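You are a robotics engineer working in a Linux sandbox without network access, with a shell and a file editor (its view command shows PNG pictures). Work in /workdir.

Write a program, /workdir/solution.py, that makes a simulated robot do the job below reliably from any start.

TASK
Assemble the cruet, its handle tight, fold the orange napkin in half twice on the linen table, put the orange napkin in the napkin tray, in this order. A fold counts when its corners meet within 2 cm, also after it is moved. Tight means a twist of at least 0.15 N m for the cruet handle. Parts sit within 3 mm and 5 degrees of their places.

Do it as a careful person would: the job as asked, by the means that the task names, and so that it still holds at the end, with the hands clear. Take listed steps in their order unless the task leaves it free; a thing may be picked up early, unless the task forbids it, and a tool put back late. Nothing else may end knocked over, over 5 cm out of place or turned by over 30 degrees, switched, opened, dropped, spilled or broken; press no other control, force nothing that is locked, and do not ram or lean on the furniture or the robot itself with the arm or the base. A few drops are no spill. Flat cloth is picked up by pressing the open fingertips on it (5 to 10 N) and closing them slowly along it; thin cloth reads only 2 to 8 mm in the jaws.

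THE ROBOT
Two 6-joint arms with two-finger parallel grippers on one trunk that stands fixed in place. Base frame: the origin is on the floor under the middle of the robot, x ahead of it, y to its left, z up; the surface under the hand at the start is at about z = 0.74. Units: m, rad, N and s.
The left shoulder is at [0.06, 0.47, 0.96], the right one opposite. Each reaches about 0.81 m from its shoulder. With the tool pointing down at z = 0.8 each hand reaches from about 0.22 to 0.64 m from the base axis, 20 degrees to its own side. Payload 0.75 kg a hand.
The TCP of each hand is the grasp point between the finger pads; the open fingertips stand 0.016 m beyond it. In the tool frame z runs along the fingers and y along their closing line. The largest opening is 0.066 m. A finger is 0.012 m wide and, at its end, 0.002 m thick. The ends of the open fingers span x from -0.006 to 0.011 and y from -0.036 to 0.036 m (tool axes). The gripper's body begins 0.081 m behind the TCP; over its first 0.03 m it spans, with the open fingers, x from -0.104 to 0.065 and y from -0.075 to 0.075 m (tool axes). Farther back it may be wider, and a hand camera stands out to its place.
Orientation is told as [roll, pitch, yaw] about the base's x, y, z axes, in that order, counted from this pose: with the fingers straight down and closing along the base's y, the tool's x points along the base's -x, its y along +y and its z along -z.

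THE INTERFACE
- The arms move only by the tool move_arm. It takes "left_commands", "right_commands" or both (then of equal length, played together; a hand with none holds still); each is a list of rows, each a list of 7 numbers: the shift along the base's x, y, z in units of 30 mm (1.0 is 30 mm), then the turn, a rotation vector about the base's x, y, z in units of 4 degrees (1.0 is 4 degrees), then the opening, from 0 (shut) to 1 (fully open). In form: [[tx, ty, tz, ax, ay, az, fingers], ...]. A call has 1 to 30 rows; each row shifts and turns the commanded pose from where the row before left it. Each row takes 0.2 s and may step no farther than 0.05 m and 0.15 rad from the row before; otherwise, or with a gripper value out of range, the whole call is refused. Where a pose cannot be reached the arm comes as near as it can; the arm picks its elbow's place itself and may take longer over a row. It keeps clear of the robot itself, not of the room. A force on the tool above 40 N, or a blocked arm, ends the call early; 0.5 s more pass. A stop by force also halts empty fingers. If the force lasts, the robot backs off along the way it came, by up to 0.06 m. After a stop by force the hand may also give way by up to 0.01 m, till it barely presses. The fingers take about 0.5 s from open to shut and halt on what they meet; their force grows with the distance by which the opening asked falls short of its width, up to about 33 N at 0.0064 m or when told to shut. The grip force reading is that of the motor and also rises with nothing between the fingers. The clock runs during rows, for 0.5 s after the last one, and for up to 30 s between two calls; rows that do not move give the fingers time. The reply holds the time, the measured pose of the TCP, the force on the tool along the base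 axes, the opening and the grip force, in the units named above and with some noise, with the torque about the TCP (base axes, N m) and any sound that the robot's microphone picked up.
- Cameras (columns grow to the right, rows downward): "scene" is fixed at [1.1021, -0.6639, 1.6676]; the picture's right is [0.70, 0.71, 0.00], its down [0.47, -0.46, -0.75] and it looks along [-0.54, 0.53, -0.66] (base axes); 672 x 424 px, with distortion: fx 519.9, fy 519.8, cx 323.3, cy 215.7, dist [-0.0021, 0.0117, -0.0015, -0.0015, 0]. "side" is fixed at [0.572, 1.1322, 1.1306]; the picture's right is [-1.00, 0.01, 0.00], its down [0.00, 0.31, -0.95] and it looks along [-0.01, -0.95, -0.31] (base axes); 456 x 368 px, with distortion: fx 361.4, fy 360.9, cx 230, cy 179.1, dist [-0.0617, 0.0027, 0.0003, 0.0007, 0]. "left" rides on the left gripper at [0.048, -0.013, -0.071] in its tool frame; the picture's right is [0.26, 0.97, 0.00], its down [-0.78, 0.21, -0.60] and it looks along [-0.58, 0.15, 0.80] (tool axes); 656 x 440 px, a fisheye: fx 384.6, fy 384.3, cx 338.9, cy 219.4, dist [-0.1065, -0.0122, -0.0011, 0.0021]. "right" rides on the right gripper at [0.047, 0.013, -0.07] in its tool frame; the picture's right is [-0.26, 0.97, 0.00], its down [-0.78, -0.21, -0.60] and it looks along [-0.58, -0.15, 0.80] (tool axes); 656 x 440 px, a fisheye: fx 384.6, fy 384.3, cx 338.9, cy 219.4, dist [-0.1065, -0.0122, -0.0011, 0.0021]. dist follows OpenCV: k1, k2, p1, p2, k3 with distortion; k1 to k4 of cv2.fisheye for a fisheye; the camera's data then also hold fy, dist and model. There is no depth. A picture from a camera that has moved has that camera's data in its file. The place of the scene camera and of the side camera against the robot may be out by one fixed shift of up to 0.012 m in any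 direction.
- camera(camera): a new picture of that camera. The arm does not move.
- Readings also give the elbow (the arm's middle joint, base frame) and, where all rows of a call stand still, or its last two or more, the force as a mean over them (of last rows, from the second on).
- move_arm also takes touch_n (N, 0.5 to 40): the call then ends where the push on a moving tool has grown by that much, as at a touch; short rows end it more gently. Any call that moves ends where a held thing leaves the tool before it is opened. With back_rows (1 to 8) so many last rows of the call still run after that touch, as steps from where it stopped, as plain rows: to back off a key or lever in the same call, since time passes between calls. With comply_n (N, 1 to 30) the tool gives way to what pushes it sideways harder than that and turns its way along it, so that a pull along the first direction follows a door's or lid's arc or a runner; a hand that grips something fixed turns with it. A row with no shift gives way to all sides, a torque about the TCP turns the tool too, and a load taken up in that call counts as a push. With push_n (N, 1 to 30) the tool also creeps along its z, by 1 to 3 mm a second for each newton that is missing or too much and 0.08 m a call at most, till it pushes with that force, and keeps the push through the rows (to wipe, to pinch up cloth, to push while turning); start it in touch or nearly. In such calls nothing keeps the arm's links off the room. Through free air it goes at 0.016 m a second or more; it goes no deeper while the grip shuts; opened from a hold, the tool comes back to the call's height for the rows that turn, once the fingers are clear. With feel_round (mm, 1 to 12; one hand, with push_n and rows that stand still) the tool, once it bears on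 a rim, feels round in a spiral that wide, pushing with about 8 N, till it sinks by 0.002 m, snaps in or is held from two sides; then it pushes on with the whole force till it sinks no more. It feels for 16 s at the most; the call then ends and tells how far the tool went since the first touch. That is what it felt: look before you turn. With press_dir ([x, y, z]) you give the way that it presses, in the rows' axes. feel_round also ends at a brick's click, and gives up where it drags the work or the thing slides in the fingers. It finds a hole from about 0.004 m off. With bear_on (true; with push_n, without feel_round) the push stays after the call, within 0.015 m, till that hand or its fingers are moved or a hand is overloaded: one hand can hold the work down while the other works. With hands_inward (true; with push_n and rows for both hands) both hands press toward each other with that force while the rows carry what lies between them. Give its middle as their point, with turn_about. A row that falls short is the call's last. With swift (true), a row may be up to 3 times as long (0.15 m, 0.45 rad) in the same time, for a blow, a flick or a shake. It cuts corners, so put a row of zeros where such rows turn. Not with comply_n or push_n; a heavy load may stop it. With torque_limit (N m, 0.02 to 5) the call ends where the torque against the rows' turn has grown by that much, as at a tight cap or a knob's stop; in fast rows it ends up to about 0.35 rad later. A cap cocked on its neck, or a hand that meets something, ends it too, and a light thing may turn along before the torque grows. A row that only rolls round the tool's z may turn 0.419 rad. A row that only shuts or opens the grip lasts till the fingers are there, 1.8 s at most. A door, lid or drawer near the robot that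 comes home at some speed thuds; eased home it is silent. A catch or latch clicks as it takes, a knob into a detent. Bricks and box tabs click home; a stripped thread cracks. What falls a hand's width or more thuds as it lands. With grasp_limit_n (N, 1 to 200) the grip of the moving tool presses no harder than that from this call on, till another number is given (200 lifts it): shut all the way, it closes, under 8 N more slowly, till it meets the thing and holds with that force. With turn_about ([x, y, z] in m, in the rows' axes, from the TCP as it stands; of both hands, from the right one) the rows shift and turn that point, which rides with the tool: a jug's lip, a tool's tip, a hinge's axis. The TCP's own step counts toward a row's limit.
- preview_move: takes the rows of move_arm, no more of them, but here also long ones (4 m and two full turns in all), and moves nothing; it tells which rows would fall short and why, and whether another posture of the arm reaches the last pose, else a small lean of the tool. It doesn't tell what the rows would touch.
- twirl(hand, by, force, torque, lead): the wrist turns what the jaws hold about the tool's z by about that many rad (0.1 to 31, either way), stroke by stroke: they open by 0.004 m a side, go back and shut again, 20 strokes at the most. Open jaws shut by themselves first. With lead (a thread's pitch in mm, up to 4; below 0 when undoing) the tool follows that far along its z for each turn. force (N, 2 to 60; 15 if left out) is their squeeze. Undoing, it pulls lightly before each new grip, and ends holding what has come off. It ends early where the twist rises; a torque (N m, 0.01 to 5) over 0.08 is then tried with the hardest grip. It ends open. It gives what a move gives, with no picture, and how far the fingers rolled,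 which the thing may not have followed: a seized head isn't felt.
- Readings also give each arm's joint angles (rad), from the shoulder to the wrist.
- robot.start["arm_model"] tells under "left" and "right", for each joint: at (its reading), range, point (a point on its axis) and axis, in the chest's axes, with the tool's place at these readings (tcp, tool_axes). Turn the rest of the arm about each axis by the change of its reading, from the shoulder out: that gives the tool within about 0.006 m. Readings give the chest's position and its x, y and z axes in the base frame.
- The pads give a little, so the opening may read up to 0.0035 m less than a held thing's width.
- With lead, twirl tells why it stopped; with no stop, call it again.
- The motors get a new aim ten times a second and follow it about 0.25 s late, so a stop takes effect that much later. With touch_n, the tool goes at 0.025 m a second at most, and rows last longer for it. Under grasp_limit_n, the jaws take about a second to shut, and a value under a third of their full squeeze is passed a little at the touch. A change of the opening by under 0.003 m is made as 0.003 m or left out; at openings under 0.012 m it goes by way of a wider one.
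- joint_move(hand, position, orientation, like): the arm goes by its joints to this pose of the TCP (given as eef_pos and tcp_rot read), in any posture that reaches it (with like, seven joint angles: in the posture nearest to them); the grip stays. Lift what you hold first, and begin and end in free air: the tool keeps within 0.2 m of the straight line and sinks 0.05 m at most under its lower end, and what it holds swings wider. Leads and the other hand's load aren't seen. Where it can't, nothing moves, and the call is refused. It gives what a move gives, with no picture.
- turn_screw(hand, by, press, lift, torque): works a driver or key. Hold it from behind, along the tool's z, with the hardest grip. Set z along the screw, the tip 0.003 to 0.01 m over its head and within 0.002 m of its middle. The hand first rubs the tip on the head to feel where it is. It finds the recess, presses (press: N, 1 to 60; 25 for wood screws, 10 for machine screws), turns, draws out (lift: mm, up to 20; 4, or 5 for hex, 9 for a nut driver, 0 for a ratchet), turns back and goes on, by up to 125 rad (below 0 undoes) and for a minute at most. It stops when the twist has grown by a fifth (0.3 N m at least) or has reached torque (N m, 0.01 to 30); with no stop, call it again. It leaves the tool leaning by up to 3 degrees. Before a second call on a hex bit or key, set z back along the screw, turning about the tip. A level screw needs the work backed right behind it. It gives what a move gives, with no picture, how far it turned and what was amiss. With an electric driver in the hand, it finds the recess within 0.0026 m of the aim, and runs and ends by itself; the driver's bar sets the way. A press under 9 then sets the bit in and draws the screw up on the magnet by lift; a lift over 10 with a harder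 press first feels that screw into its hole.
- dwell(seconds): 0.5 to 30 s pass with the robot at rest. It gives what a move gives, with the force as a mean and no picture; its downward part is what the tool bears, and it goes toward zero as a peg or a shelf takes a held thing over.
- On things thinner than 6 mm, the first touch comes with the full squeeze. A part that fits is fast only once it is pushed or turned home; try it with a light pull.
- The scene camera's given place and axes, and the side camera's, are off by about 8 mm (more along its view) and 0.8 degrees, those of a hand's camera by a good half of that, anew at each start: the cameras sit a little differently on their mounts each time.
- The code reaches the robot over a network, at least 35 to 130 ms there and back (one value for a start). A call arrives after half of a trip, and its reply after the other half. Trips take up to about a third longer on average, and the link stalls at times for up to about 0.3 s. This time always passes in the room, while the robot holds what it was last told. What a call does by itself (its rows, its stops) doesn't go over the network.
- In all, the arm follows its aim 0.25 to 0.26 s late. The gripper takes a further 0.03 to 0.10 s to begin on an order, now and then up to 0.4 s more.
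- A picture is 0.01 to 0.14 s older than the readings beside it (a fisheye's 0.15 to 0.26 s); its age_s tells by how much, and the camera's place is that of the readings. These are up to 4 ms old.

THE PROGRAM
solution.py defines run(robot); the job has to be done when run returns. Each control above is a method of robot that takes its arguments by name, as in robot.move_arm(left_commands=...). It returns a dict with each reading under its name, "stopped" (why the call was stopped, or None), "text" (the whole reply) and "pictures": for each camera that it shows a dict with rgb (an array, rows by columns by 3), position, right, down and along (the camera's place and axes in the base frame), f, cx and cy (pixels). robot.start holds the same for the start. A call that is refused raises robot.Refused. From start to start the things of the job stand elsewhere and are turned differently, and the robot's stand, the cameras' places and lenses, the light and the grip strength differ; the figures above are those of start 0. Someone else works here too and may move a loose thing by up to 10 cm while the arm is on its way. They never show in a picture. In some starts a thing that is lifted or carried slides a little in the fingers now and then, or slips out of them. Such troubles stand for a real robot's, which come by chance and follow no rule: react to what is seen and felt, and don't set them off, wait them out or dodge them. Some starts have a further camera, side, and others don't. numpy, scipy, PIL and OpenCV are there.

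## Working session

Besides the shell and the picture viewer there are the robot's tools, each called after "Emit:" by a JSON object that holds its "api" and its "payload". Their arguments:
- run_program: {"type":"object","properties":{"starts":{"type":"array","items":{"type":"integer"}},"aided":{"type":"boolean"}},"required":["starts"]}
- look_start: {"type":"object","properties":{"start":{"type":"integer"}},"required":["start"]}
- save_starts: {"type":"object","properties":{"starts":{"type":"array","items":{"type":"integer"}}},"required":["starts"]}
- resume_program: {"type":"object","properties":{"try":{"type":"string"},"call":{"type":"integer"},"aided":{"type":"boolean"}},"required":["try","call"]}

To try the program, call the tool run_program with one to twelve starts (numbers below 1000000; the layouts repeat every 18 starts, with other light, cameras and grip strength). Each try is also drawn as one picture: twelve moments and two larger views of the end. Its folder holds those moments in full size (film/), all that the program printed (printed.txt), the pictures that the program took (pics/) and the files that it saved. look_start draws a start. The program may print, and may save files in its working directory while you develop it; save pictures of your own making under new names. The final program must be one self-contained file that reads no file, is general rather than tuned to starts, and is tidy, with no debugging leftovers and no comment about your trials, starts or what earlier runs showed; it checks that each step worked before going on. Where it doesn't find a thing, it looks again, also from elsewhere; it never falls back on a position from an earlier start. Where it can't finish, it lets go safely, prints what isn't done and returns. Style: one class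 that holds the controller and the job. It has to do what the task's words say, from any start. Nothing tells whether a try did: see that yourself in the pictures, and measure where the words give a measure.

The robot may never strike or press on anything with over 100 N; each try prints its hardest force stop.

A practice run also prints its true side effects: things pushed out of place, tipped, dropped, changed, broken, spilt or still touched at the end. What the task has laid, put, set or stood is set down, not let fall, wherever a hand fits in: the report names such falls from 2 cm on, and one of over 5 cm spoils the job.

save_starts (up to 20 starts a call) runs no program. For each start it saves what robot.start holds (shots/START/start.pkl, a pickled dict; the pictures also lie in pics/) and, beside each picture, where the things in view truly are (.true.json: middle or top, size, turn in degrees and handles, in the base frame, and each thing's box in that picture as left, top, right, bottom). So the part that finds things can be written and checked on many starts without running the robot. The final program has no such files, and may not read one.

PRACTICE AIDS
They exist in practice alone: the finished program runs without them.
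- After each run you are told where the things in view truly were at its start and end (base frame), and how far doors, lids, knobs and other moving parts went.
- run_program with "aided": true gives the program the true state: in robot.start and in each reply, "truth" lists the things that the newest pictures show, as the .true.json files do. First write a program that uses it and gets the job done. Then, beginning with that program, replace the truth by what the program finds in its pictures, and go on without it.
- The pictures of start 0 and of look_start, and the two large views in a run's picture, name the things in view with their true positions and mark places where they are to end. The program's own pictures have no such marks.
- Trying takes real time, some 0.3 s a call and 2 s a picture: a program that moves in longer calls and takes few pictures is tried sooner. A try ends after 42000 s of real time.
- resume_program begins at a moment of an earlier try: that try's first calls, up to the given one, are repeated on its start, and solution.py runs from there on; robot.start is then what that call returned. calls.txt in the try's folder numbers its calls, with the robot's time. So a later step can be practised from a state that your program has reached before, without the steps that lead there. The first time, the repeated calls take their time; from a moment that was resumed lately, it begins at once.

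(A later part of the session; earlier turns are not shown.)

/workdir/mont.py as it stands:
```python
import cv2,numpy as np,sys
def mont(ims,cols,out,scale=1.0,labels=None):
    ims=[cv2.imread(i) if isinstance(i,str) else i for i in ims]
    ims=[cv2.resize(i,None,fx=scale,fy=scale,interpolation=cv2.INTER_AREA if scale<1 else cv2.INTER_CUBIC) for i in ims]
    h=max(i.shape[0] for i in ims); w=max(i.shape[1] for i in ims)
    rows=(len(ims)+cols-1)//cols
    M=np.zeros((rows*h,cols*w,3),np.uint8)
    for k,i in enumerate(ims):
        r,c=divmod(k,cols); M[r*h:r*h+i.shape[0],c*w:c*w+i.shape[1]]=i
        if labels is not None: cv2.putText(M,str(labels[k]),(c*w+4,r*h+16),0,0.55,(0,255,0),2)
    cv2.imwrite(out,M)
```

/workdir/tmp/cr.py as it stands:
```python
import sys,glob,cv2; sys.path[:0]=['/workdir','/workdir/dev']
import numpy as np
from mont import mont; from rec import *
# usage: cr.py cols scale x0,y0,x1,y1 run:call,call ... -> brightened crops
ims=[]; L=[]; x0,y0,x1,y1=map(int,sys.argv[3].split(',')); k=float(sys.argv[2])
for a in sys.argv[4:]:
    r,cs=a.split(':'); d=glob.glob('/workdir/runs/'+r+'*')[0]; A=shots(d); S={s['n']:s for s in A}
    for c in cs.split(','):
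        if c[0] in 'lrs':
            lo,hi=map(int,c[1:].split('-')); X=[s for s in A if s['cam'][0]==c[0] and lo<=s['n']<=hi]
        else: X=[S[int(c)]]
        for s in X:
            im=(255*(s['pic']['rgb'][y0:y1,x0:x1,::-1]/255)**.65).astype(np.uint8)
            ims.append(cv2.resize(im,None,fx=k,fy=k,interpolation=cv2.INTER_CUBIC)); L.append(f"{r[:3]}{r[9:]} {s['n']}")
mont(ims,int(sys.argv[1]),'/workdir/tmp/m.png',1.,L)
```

Emit:
{"api": "run_program", "payload": {"starts": [120,121,122,123,124,137]}}

```text
start 120: the program ran to its end; ended at 712 s after 427 calls; force stops 0; side effects: none; picture: runs/241_start120/film.png
truly, at the start (base frame, m): salt pot middle [0.355, -0.272, 0.775], turned -90.0 degrees; pepper pot middle [0.355, -0.342, 0.775], turned -90.0 degrees; oregano pot middle [0.433, -0.45, 0.775], turned -90.0 degrees; mustard pot middle [0.352, -0.418, 0.775], turned -90.0 degrees; cruet column middle [0.5, -0.45, 0.771], turned -90.0 degrees; cruet handle middle [0.55, -0.42, 0.764], turned -90.0 degrees; orange napkin middle [0.491, -0.001, 0.741], its own corners [[0.323, 0.186, 0.741], [0.307, -0.169, 0.741], [0.658, -0.184, 0.741], [0.674, 0.162, 0.741]], 98% lying open; linen table top [0.545, -0.02, 0.74], turned -90.0 degrees; napkin tray top [0.445, 0.32, 0.745], turned -90.0 degrees; cruet stand middle [0.489, -0.324, 0.783], turned -90.0 degrees; cruet tray middle [0.445, -0.36, 0.746], turned -90.0 degrees; napkin tray middle [0.445, 0.32, 0.755], turned -90.0 degrees
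truly, at the end (base frame, m): salt pot middle [0.523, -0.357, 0.787], turned -151.0 degrees; pepper pot middle [0.524, -0.29, 0.787], turned -111.0 degrees; oregano pot middle [0.458, -0.289, 0.787], turned -105.0 degrees; mustard pot middle [0.457, -0.355, 0.787], turned -66.0 degrees; cruet column middle [0.49, -0.323, 0.783], turned -97.0 degrees; cruet handle middle [0.49, -0.323, 0.831], turned -52.0 degrees; orange napkin middle [0.449, 0.313, 0.748], its own corners [[0.534, 0.227, 0.748], [0.525, 0.225, 0.747], [0.526, 0.221, 0.746], [0.527, 0.225, 0.749]], 25% lying open; linen table top [0.545, -0.02, 0.74], turned -90.0 degrees; napkin tray top [0.445, 0.32, 0.745], turned -90.0 degrees; napkin tray middle [0.445, 0.32, 0.755], turned -90.0 degrees; cruet tray middle [0.446, -0.36, 0.746], turned -90.0 degrees; cruet stand middle [0.49, -0.323, 0.783], turned -91.0 degrees
The cruet is assembled and the folded napkin lies in its tray.

start 121: the program ran to its end; ended at 765 s after 452 calls; force stops 0; side effects: none; picture: runs/241_start121/film.png
truly, at the start (base frame, m): salt pot middle [0.355, -0.272, 0.775], turned -90.0 degrees; pepper pot middle [0.355, -0.342, 0.775], turned -90.0 degrees; oregano pot middle [0.433, -0.45, 0.775], turned -90.0 degrees; mustard pot middle [0.352, -0.418, 0.775], turned -90.0 degrees; cruet column middle [0.5, -0.45, 0.771], turned -90.0 degrees; cruet handle middle [0.55, -0.42, 0.764], turned -90.0 degrees; orange napkin middle [0.399, -0.019, 0.741], its own corners [[0.197, 0.131, 0.741], [0.252, -0.22, 0.741], [0.599, -0.165, 0.741], [0.546, 0.177, 0.741]], 98% lying open; linen table top [0.545, -0.02, 0.74], turned -90.0 degrees; napkin tray top [0.445, 0.32, 0.745], turned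 -90.0 degrees; cruet stand middle [0.489, -0.324, 0.783], turned -90.0 degrees; cruet tray middle [0.445, -0.36, 0.746], turned -90.0 degrees; napkin tray middle [0.445, 0.32, 0.755], turned -90.0 degrees
truly, at the end (base frame, m): salt pot middle [0.517, -0.364, 0.787], turned -149.0 degrees; pepper pot middle [0.519, -0.298, 0.787], turned -112.0 degrees; oregano pot middle [0.453, -0.295, 0.787], turned -103.0 degrees; mustard pot middle [0.451, -0.362, 0.787], turned -62.0 degrees; cruet column middle [0.485, -0.329, 0.783], turned -100.0 degrees; cruet handle middle [0.485, -0.33, 0.831], turned -55.0 degrees; orange napkin middle [0.519, -0.032, 0.744], its own corners [[0.351, 0.029, 0.742], [0.623, -0.177, 0.742], [0.623, -0.183, 0.741], [0.345, 0.024, 0.741]], 44% lying open; linen table top [0.545, -0.02, 0.74], turned -90.0 degrees; napkin tray top [0.445, 0.32, 0.745], turned -90.0 degrees; napkin tray middle [0.445, 0.32, 0.755], turned -90.0 degrees; cruet tray middle [0.446, -0.36, 0.746], turned -90.0 degrees; cruet stand middle [0.485, -0.33, 0.783], turned -92.0 degrees
Stopped because the napkin is not in the fingers. Not done: its second fold, putting it in the napkin tray.

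start 122: the program ran to its end; ended at 762 s after 463 calls; force stops 0; side effects: none; picture: runs/241_start122/film.png
truly, at the start (base frame, m): salt pot middle [0.355, -0.272, 0.775], turned -90.0 degrees; pepper pot middle [0.355, -0.342, 0.775], turned -90.0 degrees; oregano pot middle [0.433, -0.45, 0.775], turned -90.0 degrees; mustard pot middle [0.352, -0.418, 0.775], turned -90.0 degrees; cruet column middle [0.5, -0.45, 0.771], turned -90.0 degrees; cruet handle middle [0.55, -0.42, 0.764], turned -90.0 degrees; orange napkin middle [0.408, -0.038, 0.741], its own corners [[0.241, 0.151, 0.741], [0.223, -0.205, 0.741], [0.573, -0.222, 0.741], [0.592, 0.124, 0.741]], 98% lying open; linen table top [0.545, -0.02, 0.74], turned -90.0 degrees; napkin tray top [0.445, 0.32, 0.745], turned -90.0 degrees; cruet tray middle [0.445, -0.36, 0.746], turned -90.0 degrees; cruet stand middle [0.489, -0.324, 0.783], turned -90.0 degrees
truly, at the end (base frame, m): salt pot middle [0.524, -0.362, 0.787], turned -152.0 degrees; pepper pot middle [0.527, -0.295, 0.787], turned -113.0 degrees; oregano pot middle [0.46, -0.293, 0.787], turned -107.0 degrees; mustard pot middle [0.457, -0.359, 0.787], turned -67.0 degrees; cruet column middle [0.492, -0.327, 0.783], turned -96.0 degrees; cruet handle middle [0.492, -0.327, 0.831], turned -53.0 degrees; orange napkin middle [0.443, 0.32, 0.748], its own corners [[0.532, 0.237, 0.748], [0.523, 0.239, 0.747], [0.523, 0.235, 0.746], [0.53, 0.235, 0.748]], 26% lying open; linen table top [0.545, -0.02, 0.74], turned -90.0 degrees; napkin tray top [0.445, 0.32, 0.745], turned -90.0 degrees; napkin tray middle [0.445, 0.32, 0.755], turned -90.0 degrees; cruet tray middle [0.447, -0.361, 0.746], turned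 -90.0 degrees; cruet stand middle [0.492, -0.327, 0.783], turned -93.0 degrees
The cruet is assembled and the folded napkin lies in its tray.

start 123: the program ran to its end; ended at 763 s after 478 calls; force stops 0; side effects: none; picture: runs/241_start123/film.png
truly, at the start (base frame, m): salt pot middle [0.355, -0.272, 0.775], turned -90.0 degrees; pepper pot middle [0.355, -0.342, 0.775], turned -90.0 degrees; oregano pot middle [0.433, -0.45, 0.775], turned -90.0 degrees; mustard pot middle [0.352, -0.418, 0.775], turned -90.0 degrees; cruet column middle [0.5, -0.45, 0.771], turned -90.0 degrees; cruet handle middle [0.55, -0.42, 0.764], turned -90.0 degrees; orange napkin middle [0.427, -0.006, 0.741], its own corners [[0.243, 0.165, 0.741], [0.259, -0.19, 0.741], [0.61, -0.173, 0.741], [0.594, 0.173, 0.741]], 98% lying open; linen table top [0.545, -0.02, 0.74], turned -90.0 degrees; napkin tray top [0.445, 0.32, 0.745], turned -90.0 degrees; cruet tray middle [0.445, -0.36, 0.746], turned -90.0 degrees; cruet stand middle [0.489, -0.324, 0.783], turned -90.0 degrees; napkin tray middle [0.445, 0.32, 0.755], turned -90.0 degrees
truly, at the end (base frame, m): salt pot middle [0.527, -0.361, 0.787], turned -153.0 degrees; pepper pot middle [0.532, -0.295, 0.787], turned -114.0 degrees; oregano pot middle [0.465, -0.291, 0.787], turned -113.0 degrees; mustard pot middle [0.461, -0.357, 0.787], turned -68.0 degrees; cruet column middle [0.497, -0.326, 0.783], turned -97.0 degrees; cruet handle middle [0.497, -0.326, 0.831], turned -59.0 degrees; orange napkin middle [0.437, 0.325, 0.748], its own corners [[0.519, 0.239, 0.75], [0.512, 0.235, 0.747], [0.514, 0.234, 0.746], [0.513, 0.237, 0.749]], 26% lying open; linen table top [0.545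, -0.02, 0.74], turned -90.0 degrees; napkin tray top [0.445, 0.32, 0.745], turned -90.0 degrees; napkin tray middle [0.445, 0.32, 0.755], turned -90.0 degrees; cruet tray middle [0.448, -0.36, 0.746], turned -91.0 degrees; cruet stand middle [0.497, -0.326, 0.783], turned -94.0 degrees
The cruet is assembled and the folded napkin lies in its tray.

start 124: the program ran to its end; ended at 760 s after 437 calls; force stops 0; side effects: none; picture: runs/241_start124/film.png
truly, at the start (base frame, m): salt pot middle [0.355, -0.272, 0.775], turned -90.0 degrees; pepper pot middle [0.355, -0.342, 0.775], turned -90.0 degrees; oregano pot middle [0.433, -0.45, 0.775], turned -90.0 degrees; mustard pot middle [0.352, -0.418, 0.775], turned -90.0 degrees; cruet column middle [0.5, -0.45, 0.771], turned -90.0 degrees; cruet handle middle [0.55, -0.42, 0.764], turned -90.0 degrees; orange napkin middle [0.471, -0.002, 0.741], its own corners [[0.286, 0.169, 0.741], [0.304, -0.187, 0.741], [0.654, -0.169, 0.741], [0.638, 0.178, 0.741]], 97% lying open; linen table top [0.545, -0.02, 0.74], turned -90.0 degrees; napkin tray top [0.445, 0.32, 0.745], turned -90.0 degrees; cruet tray middle [0.445, -0.36, 0.746], turned -90.0 degrees; cruet stand middle [0.489, -0.324, 0.783], turned -90.0 degrees; napkin tray middle [0.445, 0.32, 0.755], turned -90.0 degrees
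truly, at the end (base frame, m): salt pot middle [0.522, -0.36, 0.787], turned -152.0 degrees; pepper pot middle [0.525, -0.294, 0.787], turned -109.0 degrees; oregano pot middle [0.459, -0.291, 0.787], turned -106.0 degrees; mustard pot middle [0.457, -0.358, 0.787], turned -68.0 degrees; cruet column middle [0.491, -0.326, 0.783], turned -101.0 degrees; cruet handle middle [0.491, -0.326, 0.831], turned -62.0 degrees; orange napkin middle [0.445, 0.322, 0.748], its own corners [[0.533, 0.234, 0.749], [0.522, 0.24, 0.747], [0.524, 0.239, 0.746], [0.52, 0.231, 0.76]], 26% lying open; linen table top [0.545, -0.02, 0.74], turned -90.0 degrees; napkin tray top [0.445, 0.32, 0.745], turned -90.0 degrees; napkin tray middle [0.445, 0.32, 0.755], turned -90.0 degrees; cruet tray middle [0.446, -0.36, 0.746], turned -90.0 degrees; cruet stand middle [0.491, -0.326, 0.783], turned -92.0 degrees
The cruet is assembled and the folded napkin lies in its tray.

start 137: the program ran to its end; ended at 771 s after 466 calls; force stops 0; side effects: none; picture: runs/241_start137/film.png
truly, at the start (base frame, m): salt pot middle [0.405, -0.272, 0.775], turned -90.0 degrees; pepper pot middle [0.405, -0.342, 0.775], turned -90.0 degrees; oregano pot middle [0.483, -0.45, 0.775], turned -90.0 degrees; mustard pot middle [0.402, -0.418, 0.775], turned -90.0 degrees; cruet column middle [0.55, -0.45, 0.771], turned -90.0 degrees; cruet handle middle [0.6, -0.42, 0.764], turned -90.0 degrees; orange napkin middle [0.471, -0.011, 0.741], its own corners [[0.311, 0.183, 0.741], [0.28, -0.171, 0.741], [0.63, -0.201, 0.741], [0.661, 0.144, 0.741]], 98% lying open; linen table top [0.595, -0.02, 0.74], turned -90.0 degrees; napkin tray top [0.495, 0.32, 0.745], turned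 -90.0 degrees; cruet tray middle [0.495, -0.36, 0.746], turned -90.0 degrees; cruet stand middle [0.539, -0.324, 0.783], turned -90.0 degrees; napkin tray middle [0.495, 0.32, 0.755], turned -90.0 degrees
truly, at the end (base frame, m): salt pot middle [0.572, -0.362, 0.787], turned -143.0 degrees; pepper pot middle [0.575, -0.296, 0.787], turned -114.0 degrees; oregano pot middle [0.508, -0.292, 0.787], turned -107.0 degrees; mustard pot middle [0.506, -0.36, 0.787], turned -67.0 degrees; cruet column middle [0.541, -0.327, 0.783], turned -101.0 degrees; cruet handle middle [0.541, -0.327, 0.831], turned -53.0 degrees; orange napkin middle [0.488, 0.313, 0.749], its own corners [[0.569, 0.222, 0.746], [0.567, 0.237, 0.746], [0.566, 0.22, 0.746], [0.566, 0.221, 0.748]], 25% lying open; linen table top [0.595, -0.02, 0.74], turned -90.0 degrees; napkin tray top [0.495, 0.32, 0.745], turned -90.0 degrees; napkin tray middle [0.495, 0.32, 0.755], turned -90.0 degrees; cruet tray middle [0.496, -0.36, 0.746], turned -90.0 degrees; cruet stand middle [0.541, -0.327, 0.783], turned -92.0 degrees
The cruet is assembled and the folded napkin lies in its tray.
```

```bash
cd /workdir; cat tmp/pp.py; ls runs/241_start121/pics | tail -60 | tr '\n' ' '; tail -130 runs/241_start121/calls.txt | cut -c1-150 | head -10
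```

```text
import sys,glob,cv2,os; sys.path[:0]=['/workdir','/workdir/dev']
from mont import mont
# usage: pp.py cols scale run:call,call ...   (from the pics folder)
ims=[]; L=[]
for a in sys.argv[3:]:
    r,cs=a.split(':'); d=glob.glob('/workdir/runs/'+r+'*')[0]
    for c in cs.split(','):
        f=glob.glob(f'{d}/pics/{int(c):03d}_*.png')[0]; ims.append(cv2.resize(cv2.imread(f),(656,440))); L.append(f"{r} {os.path.basename(f)[:-4]}")
mont(ims,int(sys.argv[1]),'/workdir/tmp/m.png',float(sys.argv[2]),L)
374_scene.json 374_scene.png 375_left.json 375_left.png 376_right.json 376_right.png 378_scene.json 378_scene.png 379_right.json 379_right.png 386_left.json 386_left.png 389_left.json 389_left.png 397_right.json 397_right.png 400_right.json 400_right.png 405_right.json 405_right.png 408_right.json 408_right.png 420_scene.json 420_scene.png 421_left.json 421_left.png 422_right.json 422_right.png 424_scene.json 424_scene.png 425_right.json 425_right.png 433_left.json 433_left.png 436_left.json 436_left.png 440_left.json 440_left.png 444_left.json 444_left.png 454_scene.json 454_scene.png 455_left.json 455_left.png 456_right.json 456_right.png 458_scene.json 458_scene.png 459_right.json 459_right.png 476_scene.json 476_scene.png 477_left.json 477_left.png 478_right.json 478_right.png 480_scene.json 480_scene.png 481_right.json 481_right.png 323 555.5 s move_arm
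324 556.3 s joint_move
325 557.1 s joint_move
326 557.2 s camera
327 557.3 s camera
328 557.4 s camera
329 558.7 s move_arm
330 559.5 s joint_move
331 560.4 s joint_move
332 560.4 s camera
```

```bash
cd /workdir && ls runs/241_start121/pics/*.png | tail -52 | xargs -n1 basename | tr '\n' ' '; 
```

```text
310_scene.png 311_left.png 312_right.png 314_scene.png 315_left.png 327_right.png 330_right.png 337_left.png 341_left.png 343_left.png 352_scene.png 353_left.png 354_right.png 356_scene.png 357_left.png 358_right.png 360_scene.png 361_left.png 362_right.png 368_scene.png 369_left.png 370_right.png 374_scene.png 375_left.png 376_right.png 378_scene.png 379_right.png 386_left.png 389_left.png 397_right.png 400_right.png 405_right.png 408_right.png 420_scene.png 421_left.png 422_right.png 424_scene.png 425_right.png 433_left.png 436_left.png 440_left.png 444_left.png 454_scene.png 455_left.png 456_right.png 458_scene.png 459_right.png 476_scene.png 477_left.png 478_right.png 480_scene.png 481_right.png 
```

```bash
cd /workdir && python3 tmp/pp.py 4 0.6 241_start121:374,379,386,389,397,400,405,408,420,425,433,436,440,444,454,459,476,481,477,478
```

```text
(no output)
```

View /workdir/tmp/m.png

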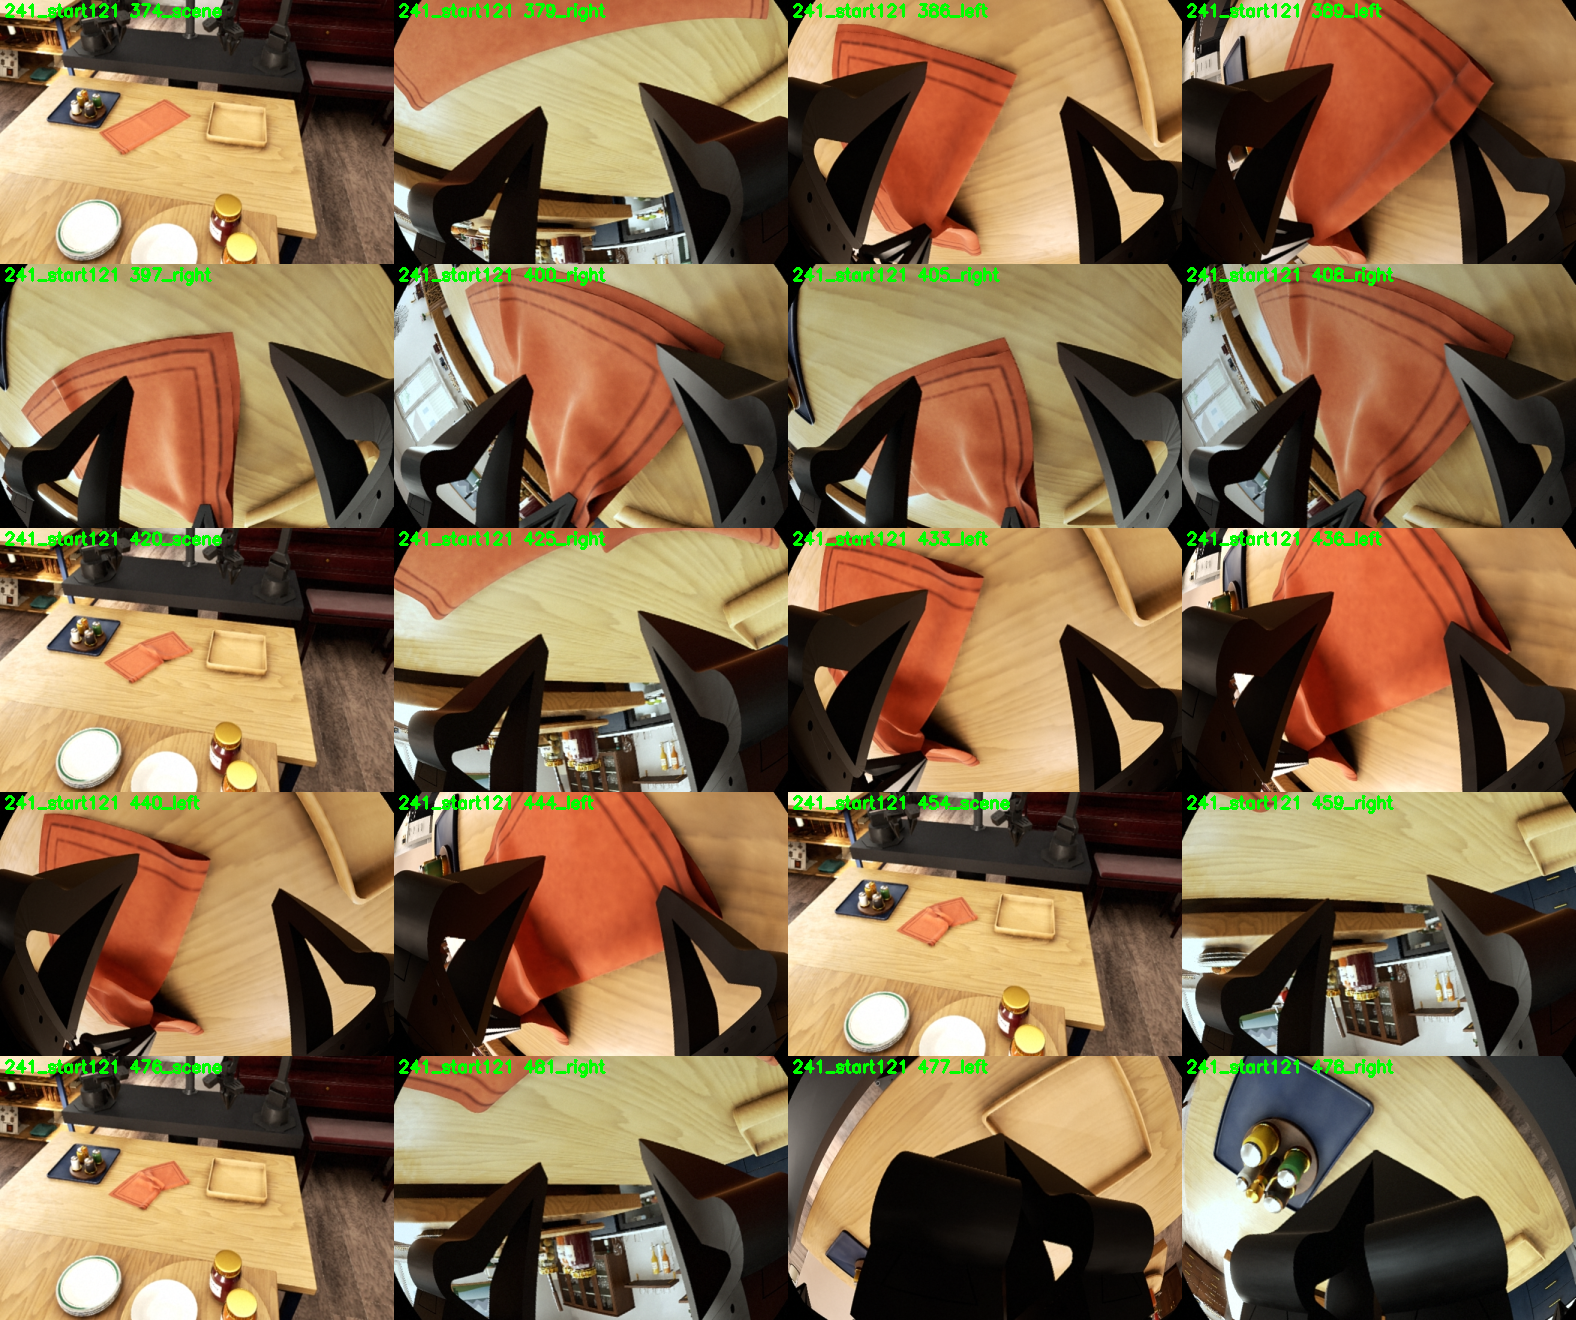

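```bash
cd /workdir && for s in 120 122 123 124 137; do ls runs/241_start$s/pics/*.png | tail -45 | head -24| xargs -n1 basename | sed 's/.png//' | tr '\n' ' '; echo; done; cat tmp/pl.py
```

```text
330_left 342_scene 343_left 344_right 346_scene 347_left 348_right 350_scene 351_left 352_right 358_scene 359_left 360_right 364_scene 365_left 366_right 368_scene 369_right 379_left 383_left 390_right 393_right 402_right 404_left 
382_right 384_scene 385_left 386_right 389_scene 390_left 391_right 393_scene 394_left 395_right 401_scene 402_left 403_right 407_scene 408_left 409_right 411_scene 412_right 419_left 422_left 430_right 433_right 441_right 443_left 
396_left 397_right 399_scene 400_left 401_right 403_scene 404_left 405_right 411_scene 412_left 413_right 417_scene 418_left 419_right 421_scene 422_right 431_left 434_left 436_left 444_right 447_right 449_right 457_right 459_left 
345_right 347_scene 348_left 349_right 355_scene 356_left 357_right 361_scene 362_left 363_right 365_scene 366_right 379_scene 380_left 381_right 383_scene 384_right 391_left 394_left 402_right 405_right 407_right 416_right 418_left 
381_scene 382_left 383_right 385_scene 386_left 387_right 389_scene 390_left 391_right 397_scene 398_left 399_right 403_scene 404_left 405_right 407_scene 408_right 417_left 420_left 428_right 431_right 433_right 441_right 443_left 
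import sys,glob,re,subprocess
# pl.py cols scale box run label+k,... [starts]: picture k calls after each label
c,k,box,r,L=sys.argv[1:6]; A=[]
for s in sys.argv[6:] or [d.split('start')[1] for d in sorted(glob.glob(f'/workdir/runs/{r}_*'))]:
    T=open(f'/workdir/runs/{r}_start{s}/out.txt').read(); N=[]
    for l in L.split(','):
        l,d=l.split('+'); m=re.search(r'\[(\d+)\] (?:@|##) '+l,T) if l!='TOP' else re.search(r'TOP (\d+)',T)
        if m: N.append(str(int(m[1])+int(d)))
    if N: A.append(f'{r}_start{s}:'+','.join((N+N[-1:]*9)[:L.count(',')+1]))
subprocess.run(['rm','-f','/workdir/tmp/m.png']); subprocess.run(['python3','/workdir/tmp/cr.py',c,k,box,*A])
```

```bash
cd /workdir && python3 tmp/pp.py 4 0.6 241_start121:386,389,397,400 241_start120:379,383,390,393 241_start122:419,422,430,433 241_start123:431,436,444,447 241_start124:391,394,402,405 241_start137:417,420,428,431
```

```text
(no output)
```

View /workdir/tmp/m.png

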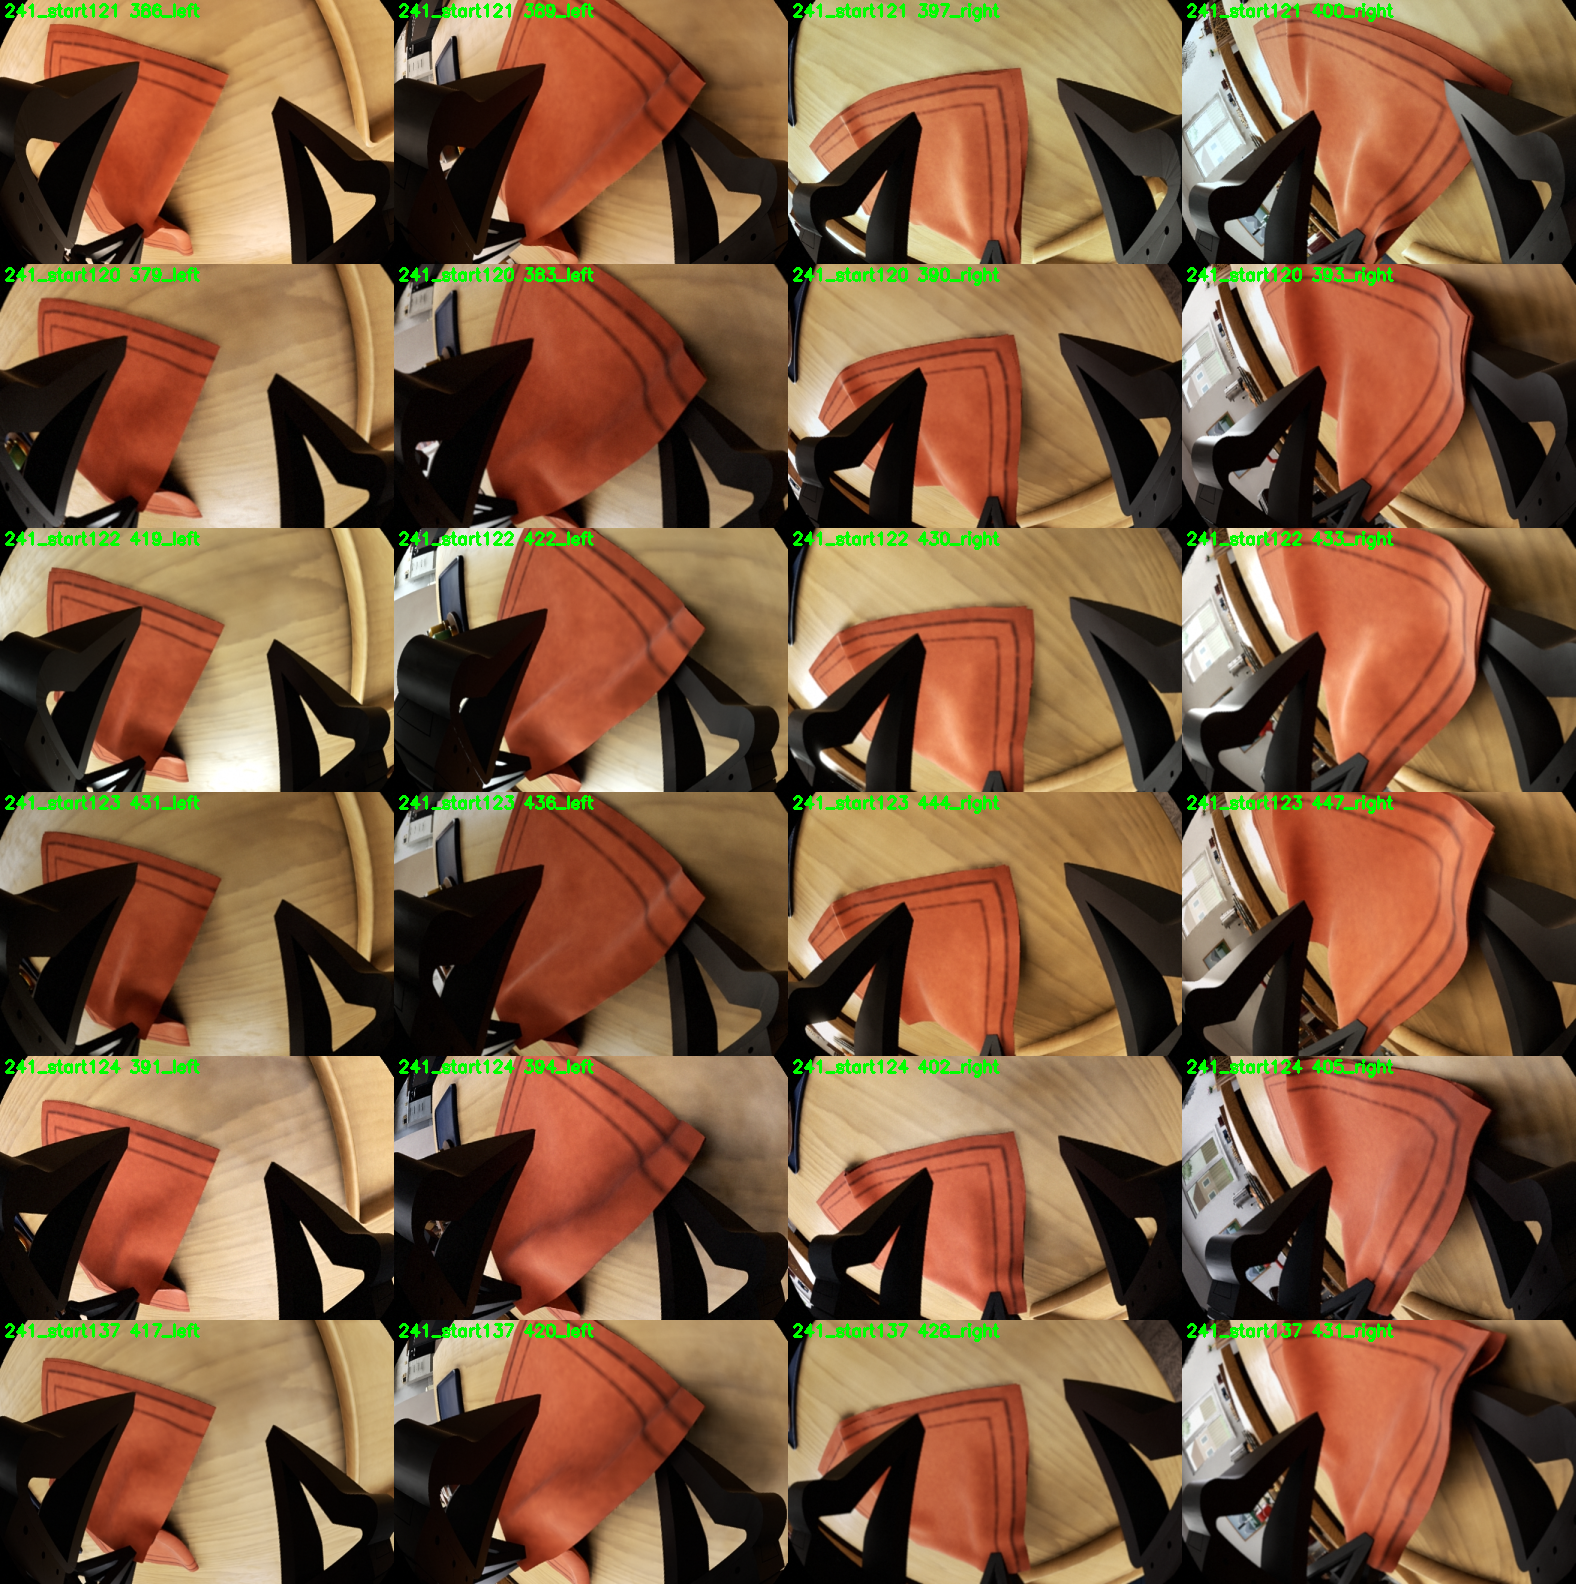

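```bash
cd /workdir && python3 tmp/pp.py 2 1.2 241_start121:389,397,400,405 241_start122:422,430; sed -n 345,385p runs/241_start121/calls.txt | cut -c1-170 | tr '\n' ';'
```

```text
345 584.5 s move_arm;346 587.9 s move_arm;347 588.0 s camera;348 591.0 s move_arm;349 592.6 s move_arm;350 594.8 s move_arm;351 597.2 s move_arm;352 599.0 s move_arm;353 600.5 s move_arm;354 600.6 s camera;355 603.3 s move_arm;356 607.9 s move_arm;357 608.0 s camera;358 610.0 s move_arm;359 613.1 s move_arm;360 615.1 s move_arm;361 618.3 s move_arm;362 618.4 s camera;363 621.1 s move_arm;364 625.5 s move_arm;365 625.6 s camera;366 627.6 s move_arm;367 630.6 s move_arm;368 632.7 s move_arm;369 634.9 s move_arm;370 636.1 s move_arm;371 638.5 s move_arm;372 640.7 s move_arm;373 643.6 s move_arm;374 644.4 s joint_move;375 645.3 s joint_move;376 645.4 s camera;377 645.5 s camera;378 645.6 s camera;379 650.0 s move_arm;380 650.1 s camera;381 650.2 s camera;382 651.7 s move_arm;383 653.5 s move_arm;384 655.3 s move_arm;385 656.9 s move_arm;
```

View /workdir/tmp/m.png

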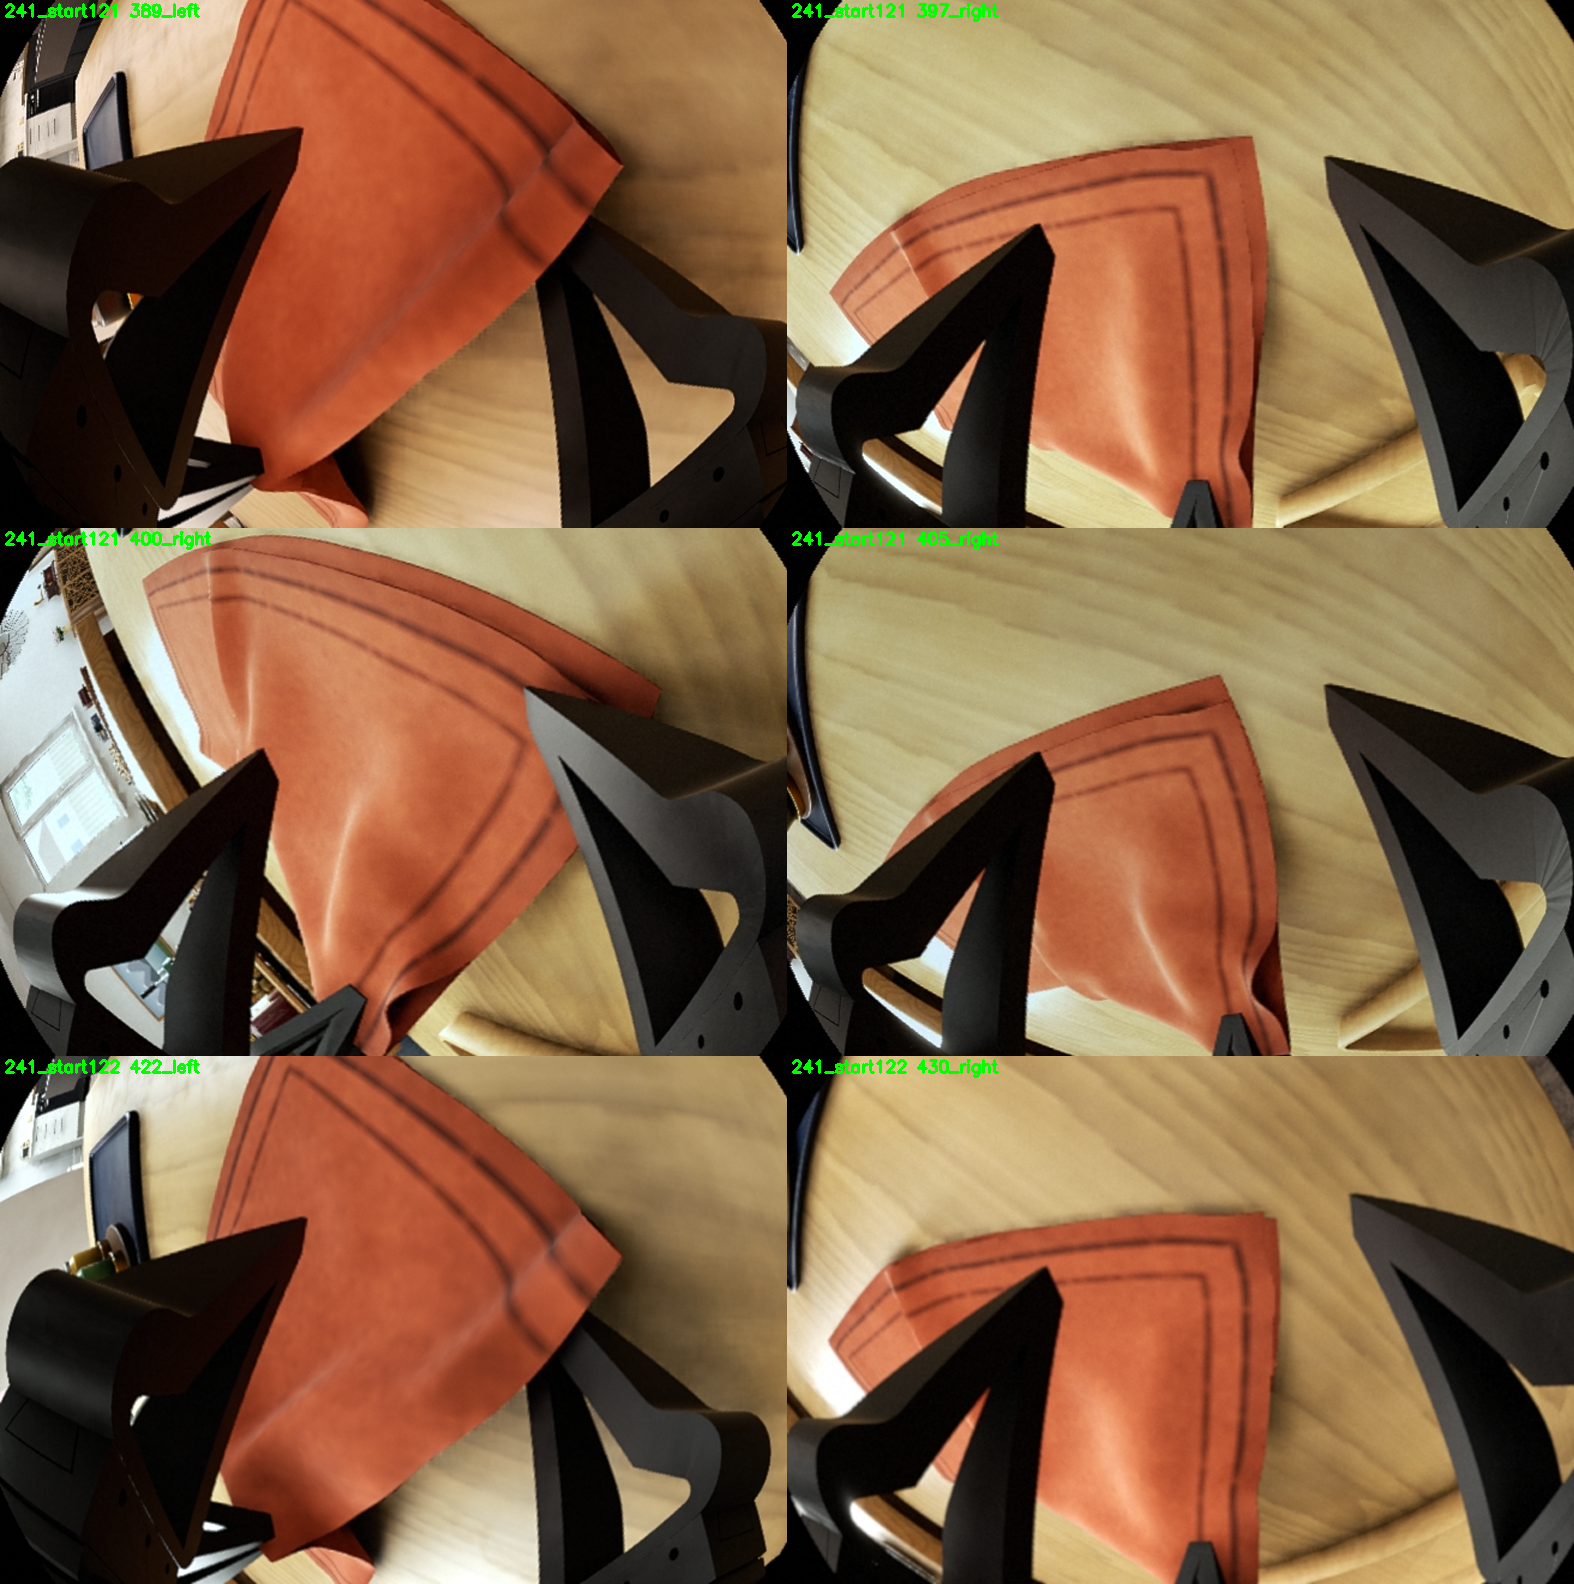

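```bash
cd /workdir && cat dev/tr.py | head -70
```

```text
"""Exp with a trace of the job's steps (out.txt) and of true movements of things"""
from exp import *
import job,traceback,time
FULL=dict(column='cruet column',handle='cruet handle',mustard='mustard pot',oregano='oregano pot',pepper='pepper pot',salt='salt pot',stand='cruet stand')
def mm(v): return '('+' '.join(f'{x*1000:.1f}' for x in v)+')'
def short(x):
    if isinstance(x,(bool,np.bool_,str,int)) or x is None: return str(x)[:70]
    if isinstance(x,(float,np.floating)): return f'{x:.3f}'
    if isinstance(x,np.ndarray) and x.shape==(3,): return mm(x)
    if isinstance(x,Record) and hasattr(x,'support'): return f'fit{mm(x.place)} s{x.support:.2f} n{x.count} c{getattr(x,"colour",0):.2f}'
    if isinstance(x,Record) and hasattr(x,'twist'): return f'{"S" if x.reached else "-"} {x.twist:.2f}'
    if isinstance(x,Record) and hasattr(x,'torque'): return str(x.torque)
    return ''
class Trace(Exp):
    last={}; depth=0
    def rel(s,n):
        a,b=s.robot.true(FULL[n]),s.robot.true(FULL['stand'])
        if not(a and b): return ''
        f=lambda t:at_height(t['centre'],t['foot_top_z'][0])
        return f"true{mm(f(a)-f(b)-turn(UP*np.radians(b['yaw']+90))@PARTS[n].seat)} tilt{a['tilt']}"
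    def watch(s):
        for t in s.robot.truth or []:
            if 'centre' in t and 'bread' not in t['name']:
                c=np.array(t['centre']); o=s.last.get(t['name'])
                if o is None or norm(c-o[0])>.012 or abs(t.get('tilt',0)-o[1])>4:
                    if o is not None and (t['name'] not in s.busy or abs(t.get('tilt',0)-o[1])>4): print(f'  !! [{s.robot.n}]',t['name'],mm(o[0]),'->',mm(c),t.get('yaw'),'tilt',t.get('tilt'))
                    s.last[t['name']]=c,t.get('tilt',0)
    busy=()
    def play(s,*a,**k):
        r=super().play(*a,**k)
        extra=[x for x in s.reading['text'].split('\n') if not x.startswith(('left_','right_','chest','t:','left joints allow','right joints allow','stop'))]
        if r or extra: print(f'  ** [{s.robot.n}]',(r or '')[:110],*extra)
        s.watch(); return r
    def look(s,c):
        v=super().look(c); s.watch(); return v
    def search_part(s,*a):
        s.lastfit=super().search_part(*a); return s.lastfit
def traced(name,extra=None,save=False):
    def f(s,*a,**k):
        n0=s.robot.n
        if save: s.save(f'{name}{n0}')
        if name=='insert': s.busy=(FULL[a[0]],)
        r=getattr(super(Trace,s),name)(*a,**k)
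        if name=='sits': s.busy=()
        print(f'[{n0}-{s.robot.n}]',name,*filter(None,map(short,a)),'->',short(r),extra(s,*a) if extra else ''); return r
    setattr(Trace,name,f)
traced('pick',lambda s,n:f'w{s.width("right")} {short(s.lastfit)}'); traced('insert',lambda s,n:mm(s.held_pose()[0]-s.seat(n))); traced('put_back'); traced('wiggle'); traced('take_stock')
traced('sight_held',lambda s,v,n:f'held{mm(s.held[0])} pitch{np.degrees(s.held[1][0,2]):.1f} seen{mm(s.held_pose()[0]-s.seat(n))} {s.rel(n)}')
traced('sits',lambda s,n:f'seen{mm(s.places[n]-s.seat(n))} {s.rel(n)}')
traced('is_down'); traced('turn_handle',lambda s,*a:f'w{s.width("right")}'); traced('tighten',lambda s:(s.look('right') and 0,s.rel('handle'),[(t['centre'],t['yaw']) for t in map(s.robot.true,('cruet handle','cruet stand')) if t]),save=True)
traced('fit_part',save=True)
```

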